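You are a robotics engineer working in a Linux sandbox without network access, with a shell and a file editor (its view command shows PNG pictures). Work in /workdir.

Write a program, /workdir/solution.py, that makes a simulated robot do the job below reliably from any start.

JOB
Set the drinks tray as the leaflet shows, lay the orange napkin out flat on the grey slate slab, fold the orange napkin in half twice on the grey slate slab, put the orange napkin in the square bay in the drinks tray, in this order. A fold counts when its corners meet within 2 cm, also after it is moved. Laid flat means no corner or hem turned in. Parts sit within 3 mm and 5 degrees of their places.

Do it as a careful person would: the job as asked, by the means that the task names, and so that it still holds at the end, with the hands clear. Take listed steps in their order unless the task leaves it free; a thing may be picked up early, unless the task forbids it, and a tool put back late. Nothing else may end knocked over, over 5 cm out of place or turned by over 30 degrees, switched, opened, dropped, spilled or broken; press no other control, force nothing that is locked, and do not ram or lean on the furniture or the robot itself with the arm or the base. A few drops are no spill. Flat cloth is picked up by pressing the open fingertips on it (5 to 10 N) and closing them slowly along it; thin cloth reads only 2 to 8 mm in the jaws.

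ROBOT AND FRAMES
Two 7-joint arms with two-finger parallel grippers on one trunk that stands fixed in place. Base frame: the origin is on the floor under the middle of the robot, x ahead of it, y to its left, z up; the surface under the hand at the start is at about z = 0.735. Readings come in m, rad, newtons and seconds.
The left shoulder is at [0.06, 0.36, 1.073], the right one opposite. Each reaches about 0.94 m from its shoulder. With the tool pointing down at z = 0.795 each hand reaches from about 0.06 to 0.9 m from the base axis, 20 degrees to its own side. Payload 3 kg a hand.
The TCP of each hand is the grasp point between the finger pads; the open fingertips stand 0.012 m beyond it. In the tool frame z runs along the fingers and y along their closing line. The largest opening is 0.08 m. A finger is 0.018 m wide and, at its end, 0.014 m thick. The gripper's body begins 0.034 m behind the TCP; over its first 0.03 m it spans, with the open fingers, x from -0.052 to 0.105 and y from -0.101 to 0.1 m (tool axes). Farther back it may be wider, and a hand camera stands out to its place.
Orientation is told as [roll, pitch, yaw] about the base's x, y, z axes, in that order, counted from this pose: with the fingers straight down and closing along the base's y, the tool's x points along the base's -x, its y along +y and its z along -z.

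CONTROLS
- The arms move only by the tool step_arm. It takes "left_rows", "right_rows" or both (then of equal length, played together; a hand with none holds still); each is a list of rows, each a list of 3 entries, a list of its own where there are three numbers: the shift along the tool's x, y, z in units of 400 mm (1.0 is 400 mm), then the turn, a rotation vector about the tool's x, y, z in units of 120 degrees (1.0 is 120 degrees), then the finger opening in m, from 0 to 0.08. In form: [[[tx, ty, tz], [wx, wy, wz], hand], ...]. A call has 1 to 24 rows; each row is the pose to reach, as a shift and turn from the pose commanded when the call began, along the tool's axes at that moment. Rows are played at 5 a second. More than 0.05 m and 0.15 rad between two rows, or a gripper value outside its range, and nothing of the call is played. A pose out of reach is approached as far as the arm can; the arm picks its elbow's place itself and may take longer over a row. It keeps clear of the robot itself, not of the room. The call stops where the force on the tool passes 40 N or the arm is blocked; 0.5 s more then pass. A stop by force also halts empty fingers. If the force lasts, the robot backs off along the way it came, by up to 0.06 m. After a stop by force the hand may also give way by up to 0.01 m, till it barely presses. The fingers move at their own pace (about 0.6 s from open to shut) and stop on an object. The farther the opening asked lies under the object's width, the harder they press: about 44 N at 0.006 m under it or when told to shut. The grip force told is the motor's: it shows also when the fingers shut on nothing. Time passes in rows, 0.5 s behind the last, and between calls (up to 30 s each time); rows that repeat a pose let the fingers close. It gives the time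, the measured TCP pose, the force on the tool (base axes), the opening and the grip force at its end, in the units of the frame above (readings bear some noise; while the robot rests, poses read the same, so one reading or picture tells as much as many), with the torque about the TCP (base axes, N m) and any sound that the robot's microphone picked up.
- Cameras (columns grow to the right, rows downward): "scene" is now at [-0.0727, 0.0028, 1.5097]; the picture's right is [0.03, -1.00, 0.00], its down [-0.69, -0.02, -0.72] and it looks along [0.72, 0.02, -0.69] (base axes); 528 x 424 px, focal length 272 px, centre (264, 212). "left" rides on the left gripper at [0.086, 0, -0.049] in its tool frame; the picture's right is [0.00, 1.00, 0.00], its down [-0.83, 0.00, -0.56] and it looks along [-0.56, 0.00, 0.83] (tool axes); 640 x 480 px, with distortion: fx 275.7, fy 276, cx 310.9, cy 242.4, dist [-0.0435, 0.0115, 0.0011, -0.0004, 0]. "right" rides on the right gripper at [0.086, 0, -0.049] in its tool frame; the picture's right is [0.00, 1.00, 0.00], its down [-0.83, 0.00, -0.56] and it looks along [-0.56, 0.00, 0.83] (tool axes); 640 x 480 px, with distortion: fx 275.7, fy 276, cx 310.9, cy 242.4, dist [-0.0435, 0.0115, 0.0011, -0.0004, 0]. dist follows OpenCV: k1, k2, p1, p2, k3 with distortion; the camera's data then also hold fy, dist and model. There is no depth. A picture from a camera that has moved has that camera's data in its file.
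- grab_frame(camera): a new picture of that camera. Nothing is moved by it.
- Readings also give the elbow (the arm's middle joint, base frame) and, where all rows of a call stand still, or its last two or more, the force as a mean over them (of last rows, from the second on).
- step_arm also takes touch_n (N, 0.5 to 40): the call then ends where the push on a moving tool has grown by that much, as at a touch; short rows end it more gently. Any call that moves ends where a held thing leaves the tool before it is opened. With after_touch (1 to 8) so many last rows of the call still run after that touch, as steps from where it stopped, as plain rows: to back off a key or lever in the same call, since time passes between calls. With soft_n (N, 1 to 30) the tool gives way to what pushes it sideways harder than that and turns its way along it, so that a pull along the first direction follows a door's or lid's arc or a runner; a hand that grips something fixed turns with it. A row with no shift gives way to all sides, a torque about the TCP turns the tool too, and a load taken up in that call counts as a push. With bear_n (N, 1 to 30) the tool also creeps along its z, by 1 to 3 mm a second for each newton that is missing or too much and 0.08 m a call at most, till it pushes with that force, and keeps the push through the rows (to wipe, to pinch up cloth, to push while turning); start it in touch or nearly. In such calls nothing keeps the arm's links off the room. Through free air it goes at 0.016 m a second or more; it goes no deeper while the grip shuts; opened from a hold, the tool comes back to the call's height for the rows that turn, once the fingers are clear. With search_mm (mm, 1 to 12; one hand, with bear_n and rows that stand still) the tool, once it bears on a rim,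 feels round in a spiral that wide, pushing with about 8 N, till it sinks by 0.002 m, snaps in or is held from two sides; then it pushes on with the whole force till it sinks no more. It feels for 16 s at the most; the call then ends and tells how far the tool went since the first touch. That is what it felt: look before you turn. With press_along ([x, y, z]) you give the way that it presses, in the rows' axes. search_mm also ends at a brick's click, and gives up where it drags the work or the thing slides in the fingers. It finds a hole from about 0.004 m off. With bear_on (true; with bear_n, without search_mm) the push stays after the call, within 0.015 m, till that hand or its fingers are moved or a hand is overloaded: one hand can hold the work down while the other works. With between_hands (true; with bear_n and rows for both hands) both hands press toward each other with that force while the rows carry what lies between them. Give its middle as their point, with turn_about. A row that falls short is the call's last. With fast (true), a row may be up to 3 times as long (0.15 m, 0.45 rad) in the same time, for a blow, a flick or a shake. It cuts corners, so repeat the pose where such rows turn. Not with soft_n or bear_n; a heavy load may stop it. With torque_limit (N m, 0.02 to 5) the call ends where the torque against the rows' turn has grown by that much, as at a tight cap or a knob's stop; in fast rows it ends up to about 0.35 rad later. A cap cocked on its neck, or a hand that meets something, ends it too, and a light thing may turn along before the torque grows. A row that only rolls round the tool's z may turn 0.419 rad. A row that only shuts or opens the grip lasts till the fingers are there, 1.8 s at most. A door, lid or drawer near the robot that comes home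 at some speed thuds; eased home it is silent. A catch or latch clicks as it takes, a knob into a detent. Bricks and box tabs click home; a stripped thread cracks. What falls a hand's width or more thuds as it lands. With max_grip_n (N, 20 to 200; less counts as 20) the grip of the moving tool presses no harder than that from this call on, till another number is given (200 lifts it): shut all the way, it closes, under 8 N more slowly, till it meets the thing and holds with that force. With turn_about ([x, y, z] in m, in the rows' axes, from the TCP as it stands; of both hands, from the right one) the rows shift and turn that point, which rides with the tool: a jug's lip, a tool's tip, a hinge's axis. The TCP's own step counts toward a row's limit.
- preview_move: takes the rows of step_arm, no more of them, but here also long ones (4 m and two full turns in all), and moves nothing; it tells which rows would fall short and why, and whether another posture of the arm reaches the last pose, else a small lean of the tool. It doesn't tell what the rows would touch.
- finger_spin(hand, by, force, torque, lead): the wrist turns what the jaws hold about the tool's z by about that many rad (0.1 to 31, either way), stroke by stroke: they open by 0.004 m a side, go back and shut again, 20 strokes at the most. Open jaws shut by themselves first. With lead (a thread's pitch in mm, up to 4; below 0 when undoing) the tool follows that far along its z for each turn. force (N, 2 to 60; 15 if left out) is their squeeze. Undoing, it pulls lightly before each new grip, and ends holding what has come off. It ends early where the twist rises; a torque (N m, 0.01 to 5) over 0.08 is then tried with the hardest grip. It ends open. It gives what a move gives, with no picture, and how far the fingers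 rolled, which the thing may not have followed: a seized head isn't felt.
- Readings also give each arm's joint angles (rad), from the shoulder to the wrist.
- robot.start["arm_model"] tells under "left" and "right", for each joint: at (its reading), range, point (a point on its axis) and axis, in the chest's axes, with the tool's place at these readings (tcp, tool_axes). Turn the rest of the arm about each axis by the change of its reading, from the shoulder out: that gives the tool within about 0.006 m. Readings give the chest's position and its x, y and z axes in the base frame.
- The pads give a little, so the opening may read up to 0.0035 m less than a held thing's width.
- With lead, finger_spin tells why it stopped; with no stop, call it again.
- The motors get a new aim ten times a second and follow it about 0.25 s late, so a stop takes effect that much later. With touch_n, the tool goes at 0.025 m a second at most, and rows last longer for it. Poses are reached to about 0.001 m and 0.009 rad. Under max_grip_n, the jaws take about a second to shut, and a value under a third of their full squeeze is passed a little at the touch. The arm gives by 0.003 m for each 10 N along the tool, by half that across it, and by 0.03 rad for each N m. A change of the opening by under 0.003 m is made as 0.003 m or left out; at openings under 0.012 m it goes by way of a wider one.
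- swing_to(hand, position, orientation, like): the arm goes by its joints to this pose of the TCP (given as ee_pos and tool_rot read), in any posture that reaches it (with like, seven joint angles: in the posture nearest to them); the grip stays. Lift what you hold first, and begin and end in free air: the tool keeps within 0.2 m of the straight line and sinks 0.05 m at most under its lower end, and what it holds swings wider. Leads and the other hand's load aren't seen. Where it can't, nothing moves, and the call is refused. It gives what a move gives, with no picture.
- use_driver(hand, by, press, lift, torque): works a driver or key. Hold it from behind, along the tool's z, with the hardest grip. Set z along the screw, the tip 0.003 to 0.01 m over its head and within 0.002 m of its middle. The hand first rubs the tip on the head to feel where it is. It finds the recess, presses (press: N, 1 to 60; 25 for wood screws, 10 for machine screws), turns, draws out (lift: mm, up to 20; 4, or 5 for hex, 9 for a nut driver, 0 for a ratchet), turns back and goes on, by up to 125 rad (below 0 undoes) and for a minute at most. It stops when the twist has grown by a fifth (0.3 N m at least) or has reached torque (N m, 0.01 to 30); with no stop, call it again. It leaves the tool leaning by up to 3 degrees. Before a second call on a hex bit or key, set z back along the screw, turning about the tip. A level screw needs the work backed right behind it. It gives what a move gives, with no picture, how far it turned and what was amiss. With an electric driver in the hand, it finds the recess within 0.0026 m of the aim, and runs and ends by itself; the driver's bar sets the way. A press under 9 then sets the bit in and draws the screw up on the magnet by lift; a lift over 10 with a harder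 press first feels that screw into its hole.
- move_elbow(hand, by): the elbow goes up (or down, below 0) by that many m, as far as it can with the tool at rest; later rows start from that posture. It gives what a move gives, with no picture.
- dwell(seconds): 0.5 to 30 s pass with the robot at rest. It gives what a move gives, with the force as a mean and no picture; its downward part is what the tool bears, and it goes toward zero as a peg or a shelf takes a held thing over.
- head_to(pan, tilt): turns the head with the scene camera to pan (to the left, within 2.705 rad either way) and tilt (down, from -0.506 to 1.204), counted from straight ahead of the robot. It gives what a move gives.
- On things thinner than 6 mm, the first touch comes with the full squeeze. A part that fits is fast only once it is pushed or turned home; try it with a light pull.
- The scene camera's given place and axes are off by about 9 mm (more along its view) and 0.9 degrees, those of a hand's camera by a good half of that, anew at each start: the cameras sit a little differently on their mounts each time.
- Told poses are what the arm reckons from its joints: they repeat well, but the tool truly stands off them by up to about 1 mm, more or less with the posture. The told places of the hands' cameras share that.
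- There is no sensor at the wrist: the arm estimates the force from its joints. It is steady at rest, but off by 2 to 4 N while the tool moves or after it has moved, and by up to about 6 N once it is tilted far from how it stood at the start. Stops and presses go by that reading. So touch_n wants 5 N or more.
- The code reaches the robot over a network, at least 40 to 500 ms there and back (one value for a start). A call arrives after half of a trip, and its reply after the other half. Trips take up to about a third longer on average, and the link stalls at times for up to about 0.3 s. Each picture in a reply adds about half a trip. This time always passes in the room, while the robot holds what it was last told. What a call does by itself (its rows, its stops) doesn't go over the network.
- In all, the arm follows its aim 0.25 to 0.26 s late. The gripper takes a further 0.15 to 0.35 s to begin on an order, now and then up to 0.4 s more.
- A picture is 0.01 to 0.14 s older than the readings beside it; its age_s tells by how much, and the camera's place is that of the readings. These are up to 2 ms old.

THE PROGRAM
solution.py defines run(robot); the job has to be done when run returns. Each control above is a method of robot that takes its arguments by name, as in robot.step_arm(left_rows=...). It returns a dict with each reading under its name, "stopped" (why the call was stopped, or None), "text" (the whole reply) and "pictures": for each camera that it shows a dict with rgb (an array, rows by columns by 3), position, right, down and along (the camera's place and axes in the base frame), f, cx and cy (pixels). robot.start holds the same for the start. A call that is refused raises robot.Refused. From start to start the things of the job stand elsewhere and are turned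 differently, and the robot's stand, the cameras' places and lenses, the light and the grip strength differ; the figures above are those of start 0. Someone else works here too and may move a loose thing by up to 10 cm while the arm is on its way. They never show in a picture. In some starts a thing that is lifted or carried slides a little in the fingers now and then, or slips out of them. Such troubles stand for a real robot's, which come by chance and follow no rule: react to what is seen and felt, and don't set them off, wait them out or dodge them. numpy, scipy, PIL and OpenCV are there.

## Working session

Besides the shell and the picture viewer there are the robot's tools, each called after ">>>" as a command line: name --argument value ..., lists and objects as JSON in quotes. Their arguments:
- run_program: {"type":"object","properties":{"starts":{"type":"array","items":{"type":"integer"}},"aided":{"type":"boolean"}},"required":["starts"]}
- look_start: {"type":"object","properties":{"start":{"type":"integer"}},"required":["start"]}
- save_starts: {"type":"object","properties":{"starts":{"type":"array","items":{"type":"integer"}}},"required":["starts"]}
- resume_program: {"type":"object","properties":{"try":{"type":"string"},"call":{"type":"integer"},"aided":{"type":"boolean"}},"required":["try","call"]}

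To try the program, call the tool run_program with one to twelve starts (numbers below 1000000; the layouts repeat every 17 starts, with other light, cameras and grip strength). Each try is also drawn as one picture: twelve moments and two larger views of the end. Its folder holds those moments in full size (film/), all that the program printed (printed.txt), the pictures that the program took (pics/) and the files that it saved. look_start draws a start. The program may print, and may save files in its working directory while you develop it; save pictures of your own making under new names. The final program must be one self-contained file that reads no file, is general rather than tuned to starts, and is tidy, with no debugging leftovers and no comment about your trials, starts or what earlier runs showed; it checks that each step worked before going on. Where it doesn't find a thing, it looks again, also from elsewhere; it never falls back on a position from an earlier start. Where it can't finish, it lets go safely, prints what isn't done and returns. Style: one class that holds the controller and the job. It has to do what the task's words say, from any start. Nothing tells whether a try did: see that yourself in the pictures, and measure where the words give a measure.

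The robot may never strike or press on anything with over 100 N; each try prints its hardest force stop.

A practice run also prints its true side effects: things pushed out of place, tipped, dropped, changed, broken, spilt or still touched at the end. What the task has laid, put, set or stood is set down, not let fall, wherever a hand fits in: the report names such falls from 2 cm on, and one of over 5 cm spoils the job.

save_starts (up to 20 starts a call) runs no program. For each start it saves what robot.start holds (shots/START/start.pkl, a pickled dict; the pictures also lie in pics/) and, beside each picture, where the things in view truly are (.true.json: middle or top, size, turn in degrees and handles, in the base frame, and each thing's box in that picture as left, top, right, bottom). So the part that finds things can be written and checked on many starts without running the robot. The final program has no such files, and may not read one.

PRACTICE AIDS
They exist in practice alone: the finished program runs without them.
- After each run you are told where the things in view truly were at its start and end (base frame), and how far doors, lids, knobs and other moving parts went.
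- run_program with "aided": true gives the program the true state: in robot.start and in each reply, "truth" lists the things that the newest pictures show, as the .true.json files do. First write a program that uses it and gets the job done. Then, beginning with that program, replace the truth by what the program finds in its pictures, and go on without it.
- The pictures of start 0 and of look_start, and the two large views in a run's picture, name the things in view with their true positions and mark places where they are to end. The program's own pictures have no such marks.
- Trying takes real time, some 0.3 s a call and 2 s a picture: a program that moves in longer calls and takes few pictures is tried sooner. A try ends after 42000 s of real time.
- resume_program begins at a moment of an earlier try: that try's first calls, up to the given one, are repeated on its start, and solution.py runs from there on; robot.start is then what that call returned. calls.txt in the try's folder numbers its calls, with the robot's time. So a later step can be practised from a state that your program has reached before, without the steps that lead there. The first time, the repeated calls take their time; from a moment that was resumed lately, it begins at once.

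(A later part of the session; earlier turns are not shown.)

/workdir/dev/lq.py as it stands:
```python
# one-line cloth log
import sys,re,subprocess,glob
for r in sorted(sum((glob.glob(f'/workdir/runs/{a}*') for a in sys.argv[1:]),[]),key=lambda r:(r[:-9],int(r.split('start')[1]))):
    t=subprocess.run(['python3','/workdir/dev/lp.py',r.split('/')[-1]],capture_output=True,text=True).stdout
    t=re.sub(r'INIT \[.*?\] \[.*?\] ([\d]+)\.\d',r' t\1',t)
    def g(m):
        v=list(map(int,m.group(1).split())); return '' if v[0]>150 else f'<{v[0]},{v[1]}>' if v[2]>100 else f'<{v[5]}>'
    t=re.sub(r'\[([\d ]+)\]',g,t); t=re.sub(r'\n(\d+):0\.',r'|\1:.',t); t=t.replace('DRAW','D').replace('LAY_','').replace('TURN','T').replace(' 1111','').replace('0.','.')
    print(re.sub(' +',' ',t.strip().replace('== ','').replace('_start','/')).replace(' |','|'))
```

```bash
cd /workdir && wc -l dev/p*.py && python3 dev/lq.py 040 | cut -c1-900 | head -60
```

```text
   173 dev/p0_head.py
    79 dev/p1_motion.py
    95 dev/p2_camera.py
   104 dev/p3_trayvision.py
   245 dev/p4_partvision.py
   142 dev/p5_plan.py
   379 dev/p6_tray.py
   115 dev/p7_clothvision.py
   351 dev/p8_cloth.py
   216 dev/p9_fold.py
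    10 dev/pv.py
  1909 total
040/106 t626|107:.4 1010 OPEN p2.5 !r(lost) p2.2 S306 L.53 p2.2 S234 H.75 L.69|114:.74 D|115:.96 FOLD D|116:.94|121:.5 <13,16> T|122:.5 <12,14>|123:.5 <12,14> FOLD D|124:.5 1110 <12,20>|129:.26 <12> STOW T|130:.26 <12> D|131:.26 <12> 0111 <13> END
040/107 t647|89:.25 0001 OPEN p.8 MIS left trail>carry>pinches|90:.21|91:.21|92:.21 0000 <104> p3.5|95:.17 0110 OPEN !l(lost) p2.7 MIS right trail|97:.3 1100 OPEN p1.7 p1.8 S329 L.41 p1.8 S235 H.34 H.34 H.34 H.34 L.41|107:.39 0000 OPEN p2.5 p1.8 S328 L.35 MIS pinch_corner>corner_below>corner_below|112:.36 0000 OPEN p2.5 p2.0 S235 L.36 p2.0 S235 H.36 H.36 H.36 H.36 L.35|122:.31 0000 OPEN p2.2 p2.0 S256 L.28 MIS pinch_corner>corner_below>corner_below|127:.27 0000 OPEN p2.7 MIS right trail|129:.28 0001 OPEN p2.0 MIS right trail|131:.31 1000 OPEN p1.5 p1.8 S329 L.44 p1.8 S202 H.65 L.59 !r(arm)|138:.66 1011 D|139:.91 1011 TAKE p2.0 p2.0 S236 H.87 L.68|144:.72 1011 D|145:.92 1011 TAKE p2.0 p2.0 S236 H.87 L.70|150:.73 1011 D|151:.9 1011 OPEN p2.0 p2.5 S306 L.45 p2.5 S205 H.62 L.48|158:.54 1011 D|159:.76 0011 OPEN p2.0 p.0 p.0 p1.8 S293 L.61 MIS pinch_corner>corner_below>corner_below Not done: l
040/108 t814|128:.33 0101 OPEN p2.1 !r(reach) !r(reach) p43.7 !r(reach) !r(reach) p43.7 !r(reach) !r(reach) p43.7 MIS right pinch_corner|133:.56 1001 D|134:.59 1001 D|135:.77 1001 TAKE p2.1 p2.1 S227 H.79 L.68|140:.72 D|141:.98 FOLD D|142:.94|147:.49 1011 <16,20> T|148:.48 1101 <16,21>|149:.5 1101 <16,21> FOLD D|150:.5 1100 <20,23>|155:.26 <26> STOW T|156:.25 <25>|157:.26 <26> D|158:.25 <26> <24> END
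040/109 t669|107:.26 0001 OPEN p2.2 p2.1 S313 L.60 p1.9 S234 H.47 H.47 H.46 H.47 L.81|117:.82 D|118:.91 0101 TAKE p1.8 p2.1 S225 H.78 L.68|123:.72 1101 D|124:.96 FOLD D|125:.95 1101|130:.51 <14,17> T|131:.5 <14,18>|132:.5 <15,17> FOLD D|133:.5 1110 <16,20>|138:.26 <21> STOW T|139:.26 <21> D|140:.26 <27> <22> END
040/110 t536|81:.33 0101 D|82:.39 0101 OPEN p1.5 p1.8 S329 L.65 p2.0 S236 H.78 L.74|89:.75 D|90:.99 FOLD D|91:.99|96:.5 <6,8> T|97:.5 <7,8>|98:.49 <7,7> FOLD D|99:.5 <6,8>|104:.26 1011 <14> MIS stow|105:.26 1011 OPEN p1.8 p2.0 S332 L.52 p2.0 S233 H.66 L.66|112:.67 D|113:.98 FOLD D|114:.97|119:.51 <3,8> T|120:.49 <3,8>|121:.49 <4,8> FOLD D|122:.5 <3,9>|127:.26 <11> STOW T|128:.26 <9> D|129:.26 <9> <9> END
040/111 t553|91:.4 1010 OPEN p2.2 p1.9 S287 L.79 p2.2 S230 H.75 L.70|98:.7 D|99:.95 FOLD D|100:.94|105:.49 1011 <8,16> T|106:.5 1101 <8,15>|107:.49 1101 <7,16> FOLD D|108:.5 1101 <9,15>|113:.26 1101 <14> MIS fold>folded|114:.26 1101 OPEN p1.9 p2.2 S285 L.53 p1.9 S237 H.78 L.68|121:.7 D|122:.99 FOLD D|123:.95|128:.51 <10,15> T|129:.49 <10,14>|130:.51 <11,14> FOLD D|131:.51 <8,14>|136:.26 <10> STOW T|137:.26 <9>|138:.27 <10> D|139:.26 <8> <10> END
040/112 t574|86:.31 0001 OPEN p2.4 p1.6 S306 L.76 p2.0 S233 H.69 L.73|93:.75 D|94:.98 FOLD D|95:.95|100:.5 <2,11> T|101:.5 <3,11>|102:.49 <3,11> FOLD D|103:.5 1110 <11,16>|108:.26 <12> MIS stow|109:.26 OPEN p2.0 p1.8 S310 L.81 p2.0 S236 H.72 L.67|116:.69 D|117:.96 FOLD D|118:.95|123:.5 <6,17> T|124:.51 <6,17>|125:.5 <6,16> FOLD D|126:.52 1110 <5,18>|131:.27 <18> STOW T|132:.27 <20> D|133:.27 <19> 0110 <22> END
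040/113 t414|79:.3 0101 OPEN p2.5 p1.8 S310 L.77 p2.0 S236 H.84 L.75|86:.78 D|87:.96 FOLD D|88:.97|93:.5 <6,11> T|94:.5 <5,11>|95:.5 <3,11> FOLD D|96:.5 <3,13>|101:.26 1011 <18> STOW T|102:.26 1110 <18>|103:.26 1110 <19> D|104:.26 <19> <15> END
040/114 t505|81:.42 0001 OPEN p2.5 p1.5 S229 L.72 MIS pinch_corner>corner_below>corner_below|86:.66 1010 D|87:.66 1010 OPEN p2.2 MIS right trail|89:.42 1000 D|90:.54 1011 OPEN p2.8 MIS right trail|92:.35 1000 D|93:.35 1000 OPEN p2.2 p1.5 S304 L.43 MIS pinch_corner>corner_below>corner_below|98:.41 0000 OPEN p2.8 MIS right trail|100:.31 0001 OPEN p2.5 MIS right trail|102:.35 0000 D|103:.39 0000 OPEN p2.5 MIS right trail|105:.3 0100 OPEN p2.5 MIS right trail|107:.31 0000 OPEN p2.2 p1.9 S315 L.36 p2.5 S236 H.27 H.27 H.27 H.28 L.35|117:.34 0000 OPEN p2.8 p2.2 S280 L.36 MIS pinch_corner>corner_below>corner_below|122:.38 0000 OPEN p2.2 p1.9 S253 L.44 p2.2 S235 H.84 L.73|129:.75 1011 D|130:.95 1011 TAKE p1.9 p2.2 S236 H.85 L.74|135:.77 1011 D|136:.95 1011 TAKE p1.9 p2.2 S235 H.86 L.74|141:.76 1011 D|142:.95 1011 OPEN p2.2 p2.2 S302 L.85 p9.3 S235 H.82 L.66|149:.67 D|150:.93 1101 TAKE p1.9 p2.2 S
040/115 t526|79:.36 0001 OPEN p2.4 p.0 p2.1 S308 L.81 p1.5 S236 H.72 L.72|87:.78 D|88:.97 FOLD D|89:.95|94:.49 <5,15> T|95:.5 <6,14>|96:.49 <6,14> FOLD D|97:.49 <6,14>|102:.26 <13> STOW T|103:.26 <13>|104:.26 <13> D|105:.27 <12> <12> END
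040/116
040/117 t530|93:.32 0101 OPEN p2.3 p2.0 S308 L.58 p2.0 S234 H.68 L.64|100:.68 D|101:.96 D|102:.96 D|103:.97 D|104:.96 FOLD D|105:.93|110:.48 1011 <13,13> T|111:.48 1101 <13,13>|112:.48 1101 <12,13> FOLD D|113:.49 1100 <13,21>|118:.27 1011 <17> STOW T|119:.27 1110 <16> D|120:.27 <21> 1110 <17> END
```

```bash
cd /workdir && cat runs/040_start116/printed.txt | cut -c1-250 | head -40; cat runs/040_start116/log.txt | cut -c1-250 | head -60; ls runs/040_start116 runs/040_start116/pics
```

```text
   tray 7 [ 0.8 11.4 35.7] [0.88 0.74 0.95 0.91 0.94 0.93 0.95]
   tray 7 [ 0.8 -0.6  0.8] [0.87 0.75 0.95 0.92 0.94 0.94 0.93]
   tray 7 [ 0.5 -0.3  2.9] [0.68 0.62 0.39 0.37 0.5  0.4  0.28]
   tray 7 [-0.1 -0.1 -0.4] [0.93 0.77 0.96 0.98 0.98 0.94 0.95]
   tray 15 [-1.3  0.9  1.6] [0.81 0.86 0.92 0.92 0.95 0.93 0.94 0.96]
   tray 15 [3.4 0.2 2. ] [0.81 0.86 0.92 0.92 0.95 0.92 0.94 0.96]
   tray 15 [2.9 0.4 1.9] [0.3  0.43 0.33 0.98 0.31 0.64 0.57 1.  ]
   tray 15 [ 0.  -0.  -0.3] [0.89 0.92 0.97 0.97 0.99 0.95 0.98 0.99]
SURVEY 70.8 [ 0.7914 -0.0698 -1.4993] pot(0.65,-0.33)0.55 lid(0.56,-0.29)0.50 gla(0.56,-0.09)0.69 gla(0.60,0.10)0.69 gla(0.63,-0.10)0.66 gla(0.64,-0.01)0.63 gla(0.54,0.01)0.61 gla(0.58,-0.19)0.56 dec(0.92,-0.33)0.52 sto(0.84,-0.33)0.85 rin(0.74,-0.34
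PLAN decanter right cost 1.4 [ 22. 172. 165.] [ 0.917  -0.3335  0.735 ] [ 0.8399 -0.1025  0.744 ]  70.8
   fit 16 decanter [-0.2 -0.1  0. ] [0. 0. 0.] q 0.79 err [-1.2 -1.6 -0. ]
   fit 17 decanter [-0.6  0.3  0. ] [0. 0. 0.] q 0.72 err [-1.8 -1.3 -0. ]
   fit 18 decanter [-0.  -1.5  0. ] [0. 0. 0.] q 0.73 err [-1.8 -1.8 -0. ]
 take True 87.7 88.1 [0.9167, -0.3331, 0.8476] [0.005, 0.395, 3.016] [-1.9, -1.6, 0.2] 0.0264 20.7  []
  !right [  52.1 -160.2    0.3] 89.9 89.9 [0.8927, -0.261, 0.8899] [0.005, 0.391, 2.974] [-1.4, 0.7, 0.9] 0.0 16.6 stopped in row 6 (right hand): the held thing left the tool; the comma []
 put False [-156.1  191.5   46. ] 91.0 90.6 [0.8927, -0.2612, 0.89] [0.005, 0.391, 2.974] [-0.8, 1.7, -0.6] 0.0 16.8  []
   tray 23 [ 1.5 -0.7 -0.8] [0.95 0.92 0.95 0.92 0.83]
   tray 23 [ 4.9 -4.6 -0.8] [0.95 0.92 0.95 0.92 0.83]
   tray 23 [-0. -0. -0.] [0.98 0.98 0.97 0.94 0.83]
SWING left True [0.38 0.56 1.03] True [-0.59 -0.48  0.03  2.66  0.02  0.96 -0.81] [0. 0. 0.] None
   tray 29 [-1.4  0.8  0.8] [0.92 0.94 0.95 0.94 0.95 0.98]
   tray 29 [3.5 4.2 0.8] [0.92 0.94 0.95 0.94 0.95 0.98]
   tray 29 [ 0. -0. -0.] [0.97 0.97 0.99 0.96 0.98 0.98]
  !right [-13.2  -0.2   8.8] 164.4 145.7 [0.8842, -0.309, 0.9231] [-0.002, -0.103, -0.002] [0.4, 0.2, 2.7] 0.08 0.1  ['right hand out of reach, approached as far as the arm can: row 1 (row 1: the arm is stretched; short by 0.016 m and 0.0 rad)']
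TUMBLED 32 decanter [ 0.967  -0.3088  0.762 ] [0.9157 0.4018 0.0053] q 0.72 v 0.96 [-0.6 -1.3 -0.5] tilt 90 90 27
SURVEY 170.2 [ 0.7915 -0.0698 -1.4993] pot(0.65,-0.33)0.56 lid(0.56,-0.29)0.50 gla(0.56,-0.09)0.70 gla(0.60,0.10)0.69 gla(0.63,-0.10)0.65 gla(0.64,-0.01)0.65 gla(0.54,0.01)0.57 gla(0.58,-0.19)0.56 sto(0.84,-0.33)0.86 rin(0.74,-0.34)0.48 dec(0.94,-0.3
PLAN decanter left cost inf [-140. -180. -180.] [ 0.9368 -0.321   0.7612] [ 0.84   -0.1024  0.744 ]  170.2
Not done: set the drinks tray, lay the napkin out flat, fold the napkin twice, put the napkin in the bay (the hands cannot get at the decanter)
END
runs/040_start116:
001sv.pkl
002sv.pkl
003sv.pkl
004sv.pkl
005sv.pkl
006sv.pkl
007sv.pkl
008sv.pkl
009sv.pkl
010sv.pkl
011sv.pkl
012sv.pkl
013sv.pkl
014sv.pkl
015sv.pkl
016tdecanter.pkl
017tdecanter.pkl
018tdecanter.pkl
019sv.pkl
020sv.pkl
021sv.pkl
022sv.pkl
023sv.pkl
024sv.pkl
025sv.pkl
026sv.pkl
027sv.pkl
028sv.pkl
029sv.pkl
030sv.pkl
031sv.pkl
032sv.pkl
calls.txt
film
film.png
log.txt
pics
printed.txt
solution.py

runs/040_start116/pics:
000_left.json
000_left.png
000_right.json
000_right.png
000_scene.json
000_scene.png
004_left.json
004_left.png
006_left.json
006_left.png
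009_left.json
009_left.png
011_left.json
011_left.png
014_left.json
014_left.png
016_left.json
016_left.png
019_left.json
019_left.png
026_right.json
026_right.png
028_right.json
028_right.png
031_right.json
031_right.png
033_right.json
033_right.png
036_right.json
036_right.png
038_right.json
038_right.png
041_right.json
041_right.png
043_right.json
043_right.png
046_right.json
046_right.png
049_right.json
049_right.png
053_right.json
053_right.png
061_left.json
061_left.png
063_left.json
063_left.png
066_left.json
066_left.png
068_left.json
068_left.png
071_left.json
071_left.png
078_right.json
078_right.png
080_right.json
080_right.png
083_right.json
083_right.png
085_right.json
085_right.png
088_right.json
088_right.png
090_right.json
090_right.png
093_right.json
093_right.png
096_right.json
096_right.png
099_right.json
099_right.png
```

```bash
cd /workdir; cat dev/p0_head.py dev/p1_motion.py
```

```text
"""Set the drinks tray, then spread the napkin on the slab, fold it twice and put it in the tray's bay."""

import contextlib
import itertools
from types import SimpleNamespace

import cv2
import numpy as np
from scipy import ndimage
from scipy.optimize import least_squares
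from scipy.spatial.transform import Rotation

STEPS = ("set the drinks tray", "lay the napkin out flat", "fold the napkin twice", "put the napkin in the bay")
HANDS = ("left", "right")
SIDE = {"left": 1.0, "right": -1.0}
OTHER = {"left": "right", "right": "left"}
UP = np.array([0.0, 0.0, 1.0])
FINGERS_DOWN = np.diag([-1.0, 1.0, -1.0])
TABLE = 0.735

# Sections of a finger: z, half width, inner and outer face counted from the pad.
FINGER = ((0.012, 0.009, 0.0, 0.014), (-0.008, 0.009, 0.0, 0.016), (-0.009, 0.009, 0.005, 0.016),
          (-0.022, 0.011, 0.011, 0.026), (-0.04, 0.011, 0.009, 0.027))
# The hand as boxes (low and high corner) and drums (radius, from z, to z) in the tool frame.
HAND_BOXES = np.array([[(-19, -104, -122), (19, 104, -34)], [(-26, -65, -110), (26, 65, -58)], [(-32, 0, -157), (32, 90, -115)],
                       [(-53, -17, -82), (-26, 17, -43)], [(72, -24, -88), (116, 24, -44)], [(26, -10, -100), (80, 10, -68)]]) / 1000
HAND_CORNERS = np.array([corner for box in HAND_BOXES for corner in itertools.product(*box.T)])
HAND_DRUMS = ((0.033, -0.11, -0.08), (0.044, -0.29, -0.107))
WRIST_BACK, WRIST_ASIDE, ARM_LENGTH = 0.207, 0.088, 0.719
REST_POSTURE = (-0.6, -0.5, 0.05, 2.7, 0.0, 1.0, -0.8)
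# With the elbow out, a hand at the table's edge can point down and ahead: the postures for both.
EDGE_POSTURES = {"left": ((-1.4, 0.7, 1.3, 2.4, -1.0, 1.1, -0.8), (-1.8, 1.1, 1.3, 2.6, -2.3, 0.8, 0.0)),
                 "right": ((-0.1, 0.8, 1.0, 1.8, -0.9, 0.9, -0.3), (0.0, 0.9, 0.95, 1.95, -1.9, 0.7, 0.6))}
EYE, GAZE = np.array([0.086, 0.0, -0.049]), np.array([-0.56, 0.0, 0.83])

# The tray in its own frame: u runs from the bay to the glasses, v to the left of that.
TRAY_HALF = np.array([0.195, 0.102])
TRAY_TOP, TRAY_FLOOR = TABLE + 0.022, TABLE + 0.009
BAY_MIDDLE, BAY_HALF = np.array([-0.095, 0.0]), np.array([0.092, 0.094])
SEATS = {"decanter": [(0.036, 0.046)], "pot": [(0.036, -0.05)],
         "glass": [(u, v) for u in (0.106, 0.162) for v in (0.064, 0.0, -0.064)]}
SEAT_RADIUS = {"decanter": 0.0288, "pot": 0.0288, "glass": 0.0176}
LEAFLET_WIDTH = 0.42

# The parts are round: (radius, height) from the foot up.
PROFILES = {kind: np.array(profile) / 1000 for kind, profile in {
    "decanter": [(26.5, 0), (28, 2.7), (28, 75), (12.9, 100), (12.2, 121), (14.3, 122.6), (14.9, 128)],
    "stopper": [(6.1, 0), (7.5, 3.2), (7.8, 15), (10, 15.2), (14.8, 18.2), (14.7, 30.7), (8.7, 37.3)],
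    "pot": [(24.7, 0), (27.9, 3.2), (27.9, 46.6), (27.1, 48.2)],
    "lid": [(20.5, 0), (22.5, 5.8), (27.6, 6.1), (28.2, 10.6), (7.7, 15.6), (9, 27.5), (5.7, 31.2)],
    "glass": [(16.8, 0), (18.8, 54.2)],
    "ring": [(19, 0), (19, 16)]}.items()}
# Shapes whose outlines show within those of the parts.
INSIDES = {kind: np.array(profile) / 1000 for kind, profile in {
    "decanter": [(24.2, 6.5), (25.3, 73.5), (18.7, 84)],
    "pot": [(23.3, 48.2), (23.3, 48.4)],
    "lid": [(7.7, 15.6), (9, 27.5), (5.7, 31.2)],
    "glass": [(15.5, 11.4), (17, 53.8)]}.items()}
# What to look for round each part's axis: colour, height, inner and outer radius, weight.
MARKS = {
    "pot": [("yellow", 0.047, 0.0235, 0.028, 0.7), ("dark", 0.047, 0, 0.02, 0.5), ("dark", 0.047, 0.024, 0.028, -0.5), ("yellow", 0.047, 0.034, 0.04, -0.5)],
    "lid": [("yellow", 0.01, 0.012, 0.026, 0.8), ("green", 0.027, 0, 0.006, 0.4), ("green", 0.027, 0.012, 0.017, -0.8), ("yellow", 0.01, 0.033, 0.04, -0.8)],
    "glass": [("green", 0.008, 0, 0.014, 0.6), ("green", 0.045, 0, 0.016, 0.6), ("green", 0.025, 0.025, 0.032, -1.0)],
    "decanter": [("wine", 0.012, 0, 0.023, 0.6), ("wine", 0.07, 0, 0.023, 0.6), ("wine", 0.04, 0.038, 0.05, -1.2)],
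    "stopper": [("amber", 0.026, 0, 0.013, 1.2), ("amber", 0.026, 0.019, 0.027, -1.2)],
    "ring": [("walnut", 0.012, 0.008, 0.018, 1.2), ("walnut", 0.012, 0.024, 0.032, -1.5)]}
# What shows of each part however it lies: a colour, and the height and radius of a ball full of it.
BLOBS = {"pot": ("yellow", 0.022, 0.022), "lid": ("yellow", 0.008, 0.018), "glass": ("green", 0.027, 0.015),
         "decanter": ("wine", 0.043, 0.024), "stopper": ("amber", 0.024, 0.011)}
# The ways a fallen part may point: tilt from upright and step between headings, in degrees.
TUMBLES = ((0, 360), (22, 40), (45, 24), (68, 15), (90, 6), (112, 20), (137, 24), (179, 360))
# Freedoms of a fit are rows of a shift of the part's foot and a change of its axis.
SLIDING, FLOATING = np.eye(6)[:2], np.eye(6)[:3]
COUNTS = {"pot": 1, "lid": 1, "glass": 6, "decanter": 1, "stopper": 1, "ring": 1}
# How high over its foot the fingertips take each part, and how wide it is there.
GRIPS = {"decanter": (0.098, 0.027), "stopper": (0.0185, 0.029), "pot": (0.033, 0.056), "lid": (0.0175, 0.017), "glass": (0.035, 0.037)}
# The part that each closure sits in, and how deep.
CLOSES = {"stopper": ("decanter", 0.015), "lid": ("pot", 0.006)}
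# Where each hand looks from in a survey: x, y counted from the tray, z, yaw, pitch.
TOURS = {"left": ((0.66, 0.16, 0.98, 0.0, 0.15), (0.68, -0.01, 0.95, 0.0, 0.15), (0.74, 0.16, 0.98, -1.57, 0.1),
                  (0.73, 0.06, 0.94, -3.14, 0.45), (0.6, 0.1, 0.94, -3.14, 0.45)),
         "right": ((0.66, -0.02, 0.98, 0.0, 0.15), (0.64, -0.28, 0.98, 0.0, 0.15), (0.74, -0.18, 0.98, 1.57, 0.1),
                   (0.73, -0.04, 0.94, 3.14, 0.45), (0.59, -0.27, 0.95, 3.14, 0.45), (0.79, -0.3, 0.96, 3.14, 0.5))}
# Close looks at the empty tray, which pin down how each camera sits on its hand.
CLOSE_LOOKS = {"left": ((0.72, 0.08, 0.835, -1.4, 0.0), (0.75, 0.04, 0.835, -0.3, -0.15)),
               "right": ((0.74, -0.06, 0.835, 1.4, 0.0), (0.75, -0.02, 0.835, 0.3, -0.15))}
PITCHES, YAWS = np.radians(np.arange(-140, 141, 2.5)), np.radians(np.arange(-180, 180, 7.5))

NAPKIN = 0.26
# The strip of table top in front of the slab.
TABLE_MARGIN = 0.0295
# The height of the TCP with the fingertips on flat cloth, and the leans tried for that.
ON_CLOTH, LEANS = TABLE + 0.0135, sorted(np.arange(-0.6, 0.61, 0.03), key=abs)
# The yaws at which the hands work side by side, with their cameras on the outside.
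ABREAST = {"left": -np.pi / 2, "right": np.pi / 2}
# The outward directions of the right, far, left and near hem.
HEMS = np.array([(0.0, -1.0), (1.0, 0.0), (0.0, 1.0), (-1.0, 0.0)])
# How far a hem is slid out over the table's edge, and the tilt at which a finger gets under it there.
OVERHANG, SCOOP_TILT = 0.02, 0.65
# For each fold: the hem's length and, for each hand, how far from the corner it grips, how far it
# leans away from the other, and how far off it puts the hem down to allow for the way that settles.
FIRST_FOLD = dict(width=NAPKIN, insets={"left": 0.013, "right": 0.03}, apart={"left": 0.0, "right": 0.24},
                  allowance={"left": (0.0045, 0.003), "right": (0.001, -0.004)})
SECOND_FOLD = dict(width=NAPKIN / 2, insets={"left": 0.013, "right": 0.013}, apart={"left": 0.12, "right": 0.24},
                   allowance={"left": (-0.0035, 0.006), "right": (-0.0035, -0.002)})


class Unfinished(Exception):
    """A step of the job could not be done."""


class Mishap(Exception):
    """A move with the napkin went otherwise than planned."""


def attitude(yaw=0.0, pitch=0.0, roll=0.0):
    """Tool axes (as columns) for angles counted from the fingers-down pose."""
    return Rotation.from_euler("xyz", [roll, pitch, yaw]).as_matrix() @ FINGERS_DOWN


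def turn_between(a, b):
    return Rotation.from_matrix(a.T @ b).as_rotvec()


def turned(axes, rotvec):
    return axes @ rotation(rotvec)


def swing(a, b):
    """The shortest rotation vector that takes direction a to direction b."""
    normal = np.cross(a, b)
    return unit(normal) * np.arctan2(length(normal), np.sum(a * b, axis=-1))[..., None]


def rotation(rotvec):
    return Rotation.from_rotvec(rotvec).as_matrix()


def length(v):
    return np.linalg.norm(v, axis=-1)


def unit(v):
    v = np.asarray(v, float)
    return v / np.maximum(length(v), 1e-12)[..., None]


def heading(angle):
    return np.stack([np.cos(angle), np.sin(angle)], axis=-1)


def bearing(v):
    return np.arctan2(v[..., 1], v[..., 0])


def across(v):
    return np.stack([-v[..., 1], v[..., 0]], axis=-1)


def wrap(angle, period=2 * np.pi):
    return (angle + period / 2) % period - period / 2


def ramp(value, low, high):
    return np.clip((value - low) / (high - low), 0.0, 1.0)


def at(xy, z):
    """Points of the plan view lifted to height z."""
    xy = np.asarray(xy, float)[..., :2]
    return np.concatenate([xy, np.broadcast_to(z, xy.shape[:-1])[..., None]], axis=-1)


class DrinksTrayJob:
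    def __init__(self, robot):
        self.robot = robot
        self.state = dict(robot.start)
        self.opening = {hand: 0.08 for hand in HANDS}
        chest = np.array(self.state["chest position"])
        self.shoulder = {hand: chest + self.state["arm_model"][hand]["point"][0] for hand in HANDS}
        self.mount = {camera: np.zeros(6) for camera in (*HANDS, "scene")}
        self.white = {camera: np.array([210.0, 203.0, 183.0]) for camera in self.mount}
        self.tray = self.slab = self.stage = None
        self.steps_done = 0
        self.parts = []
        self.held = {hand: None for hand in HANDS}
        self.pinching = set()
        self.leaflet = self.heap = np.zeros((0, 3))

    # ------------------------------------------------------------------ motion

    def pose(self, hand):
        roll, pitch, yaw = self.state[hand + "_tool_rot"]
        return np.array(self.state[hand + "_ee_pos"]), attitude(yaw, pitch, roll)

    def width(self, hand):
        return self.state[hand + "_width"]

    def play(self, paths, **options):
        """Run equally long lists of (position, axes, opening), one a hand; gives the reason of a stop."""
        while any(paths.values()):
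            lead = max(self.rows_needed(self.pose(hand), path[0], 0.048, 0.145) for hand, path in paths.items())
            paths = {hand: self.line(self.pose(hand), path[0], lead, path[0][2]) + path[1:] for hand, path in paths.items()}
            rows = {}
            for hand, path in paths.items():
                origin, axes = self.pose(hand)
                self.opening[hand] = path[:24][-1][2]
                rows[hand + "_rows"] = [[((p - origin) @ axes / 0.4).tolist(), (turn_between(axes, r) / np.radians(120)).tolist(), float(w)]
                                        for p, r, w in path[:24]]
            self.state.update(self.robot.step_arm(**rows, **options))
            if self.state["stopped"]:
                return self.state["stopped"]
            paths = {hand: path[24:] for hand, path in paths.items()}
        return None

    @staticmethod
    def rows_needed(start, end, step, turn=0.13):
        return max(1, int(np.ceil(max(length(end[0] - start[0]) / step, length(turn_between(start[1], end[1])) / turn))))

    @staticmethod
    def line(start, end, count, opening):
        rotvec = turn_between(start[1], end[1])
        return [(start[0] + (end[0] - start[0]) * s, turned(start[1], rotvec * s), opening)
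                for s in np.arange(1, count + 1) / count]

    def through(self, hand, poses, opening=None, step=0.04, **options):
        """Move one hand along straight lines through the poses."""
        opening = self.opening[hand] if opening is None else opening
        path, last = [], self.pose(hand)
        for pose in poses:
            path += self.line(last, pose, self.rows_needed(last, pose, step), opening)
            last = pose
        return self.play({hand: path}, **options)

    def move(self, hand, position=None, axes=None, opening=None, step=0.04, **options):
        position = self.pose(hand)[0] if position is None else np.asarray(position, float)
        axes = self.pose(hand)[1] if axes is None else axes
        return self.through(hand, [(position, axes)], opening, step, **options)

    def together(self, routes, step=0.04, **options):
        """Move both hands in time with each other through as many poses each."""
        paths, last = {hand: [] for hand in routes}, {hand: self.pose(hand) for hand in routes}
        for poses in zip(*routes.values()):
            count = max(self.rows_needed(last[hand], pose, step) for hand, pose in zip(routes, poses))
            for hand, pose in zip(routes, poses):
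                paths[hand] += self.line(last[hand], pose, count, self.opening[hand])
                last[hand] = pose
        return self.play(paths, **options)

    def fingers(self, hand, openings, **options):
        return self.play({hand: [(*self.pose(hand), w) for w in openings]}, **options)
```

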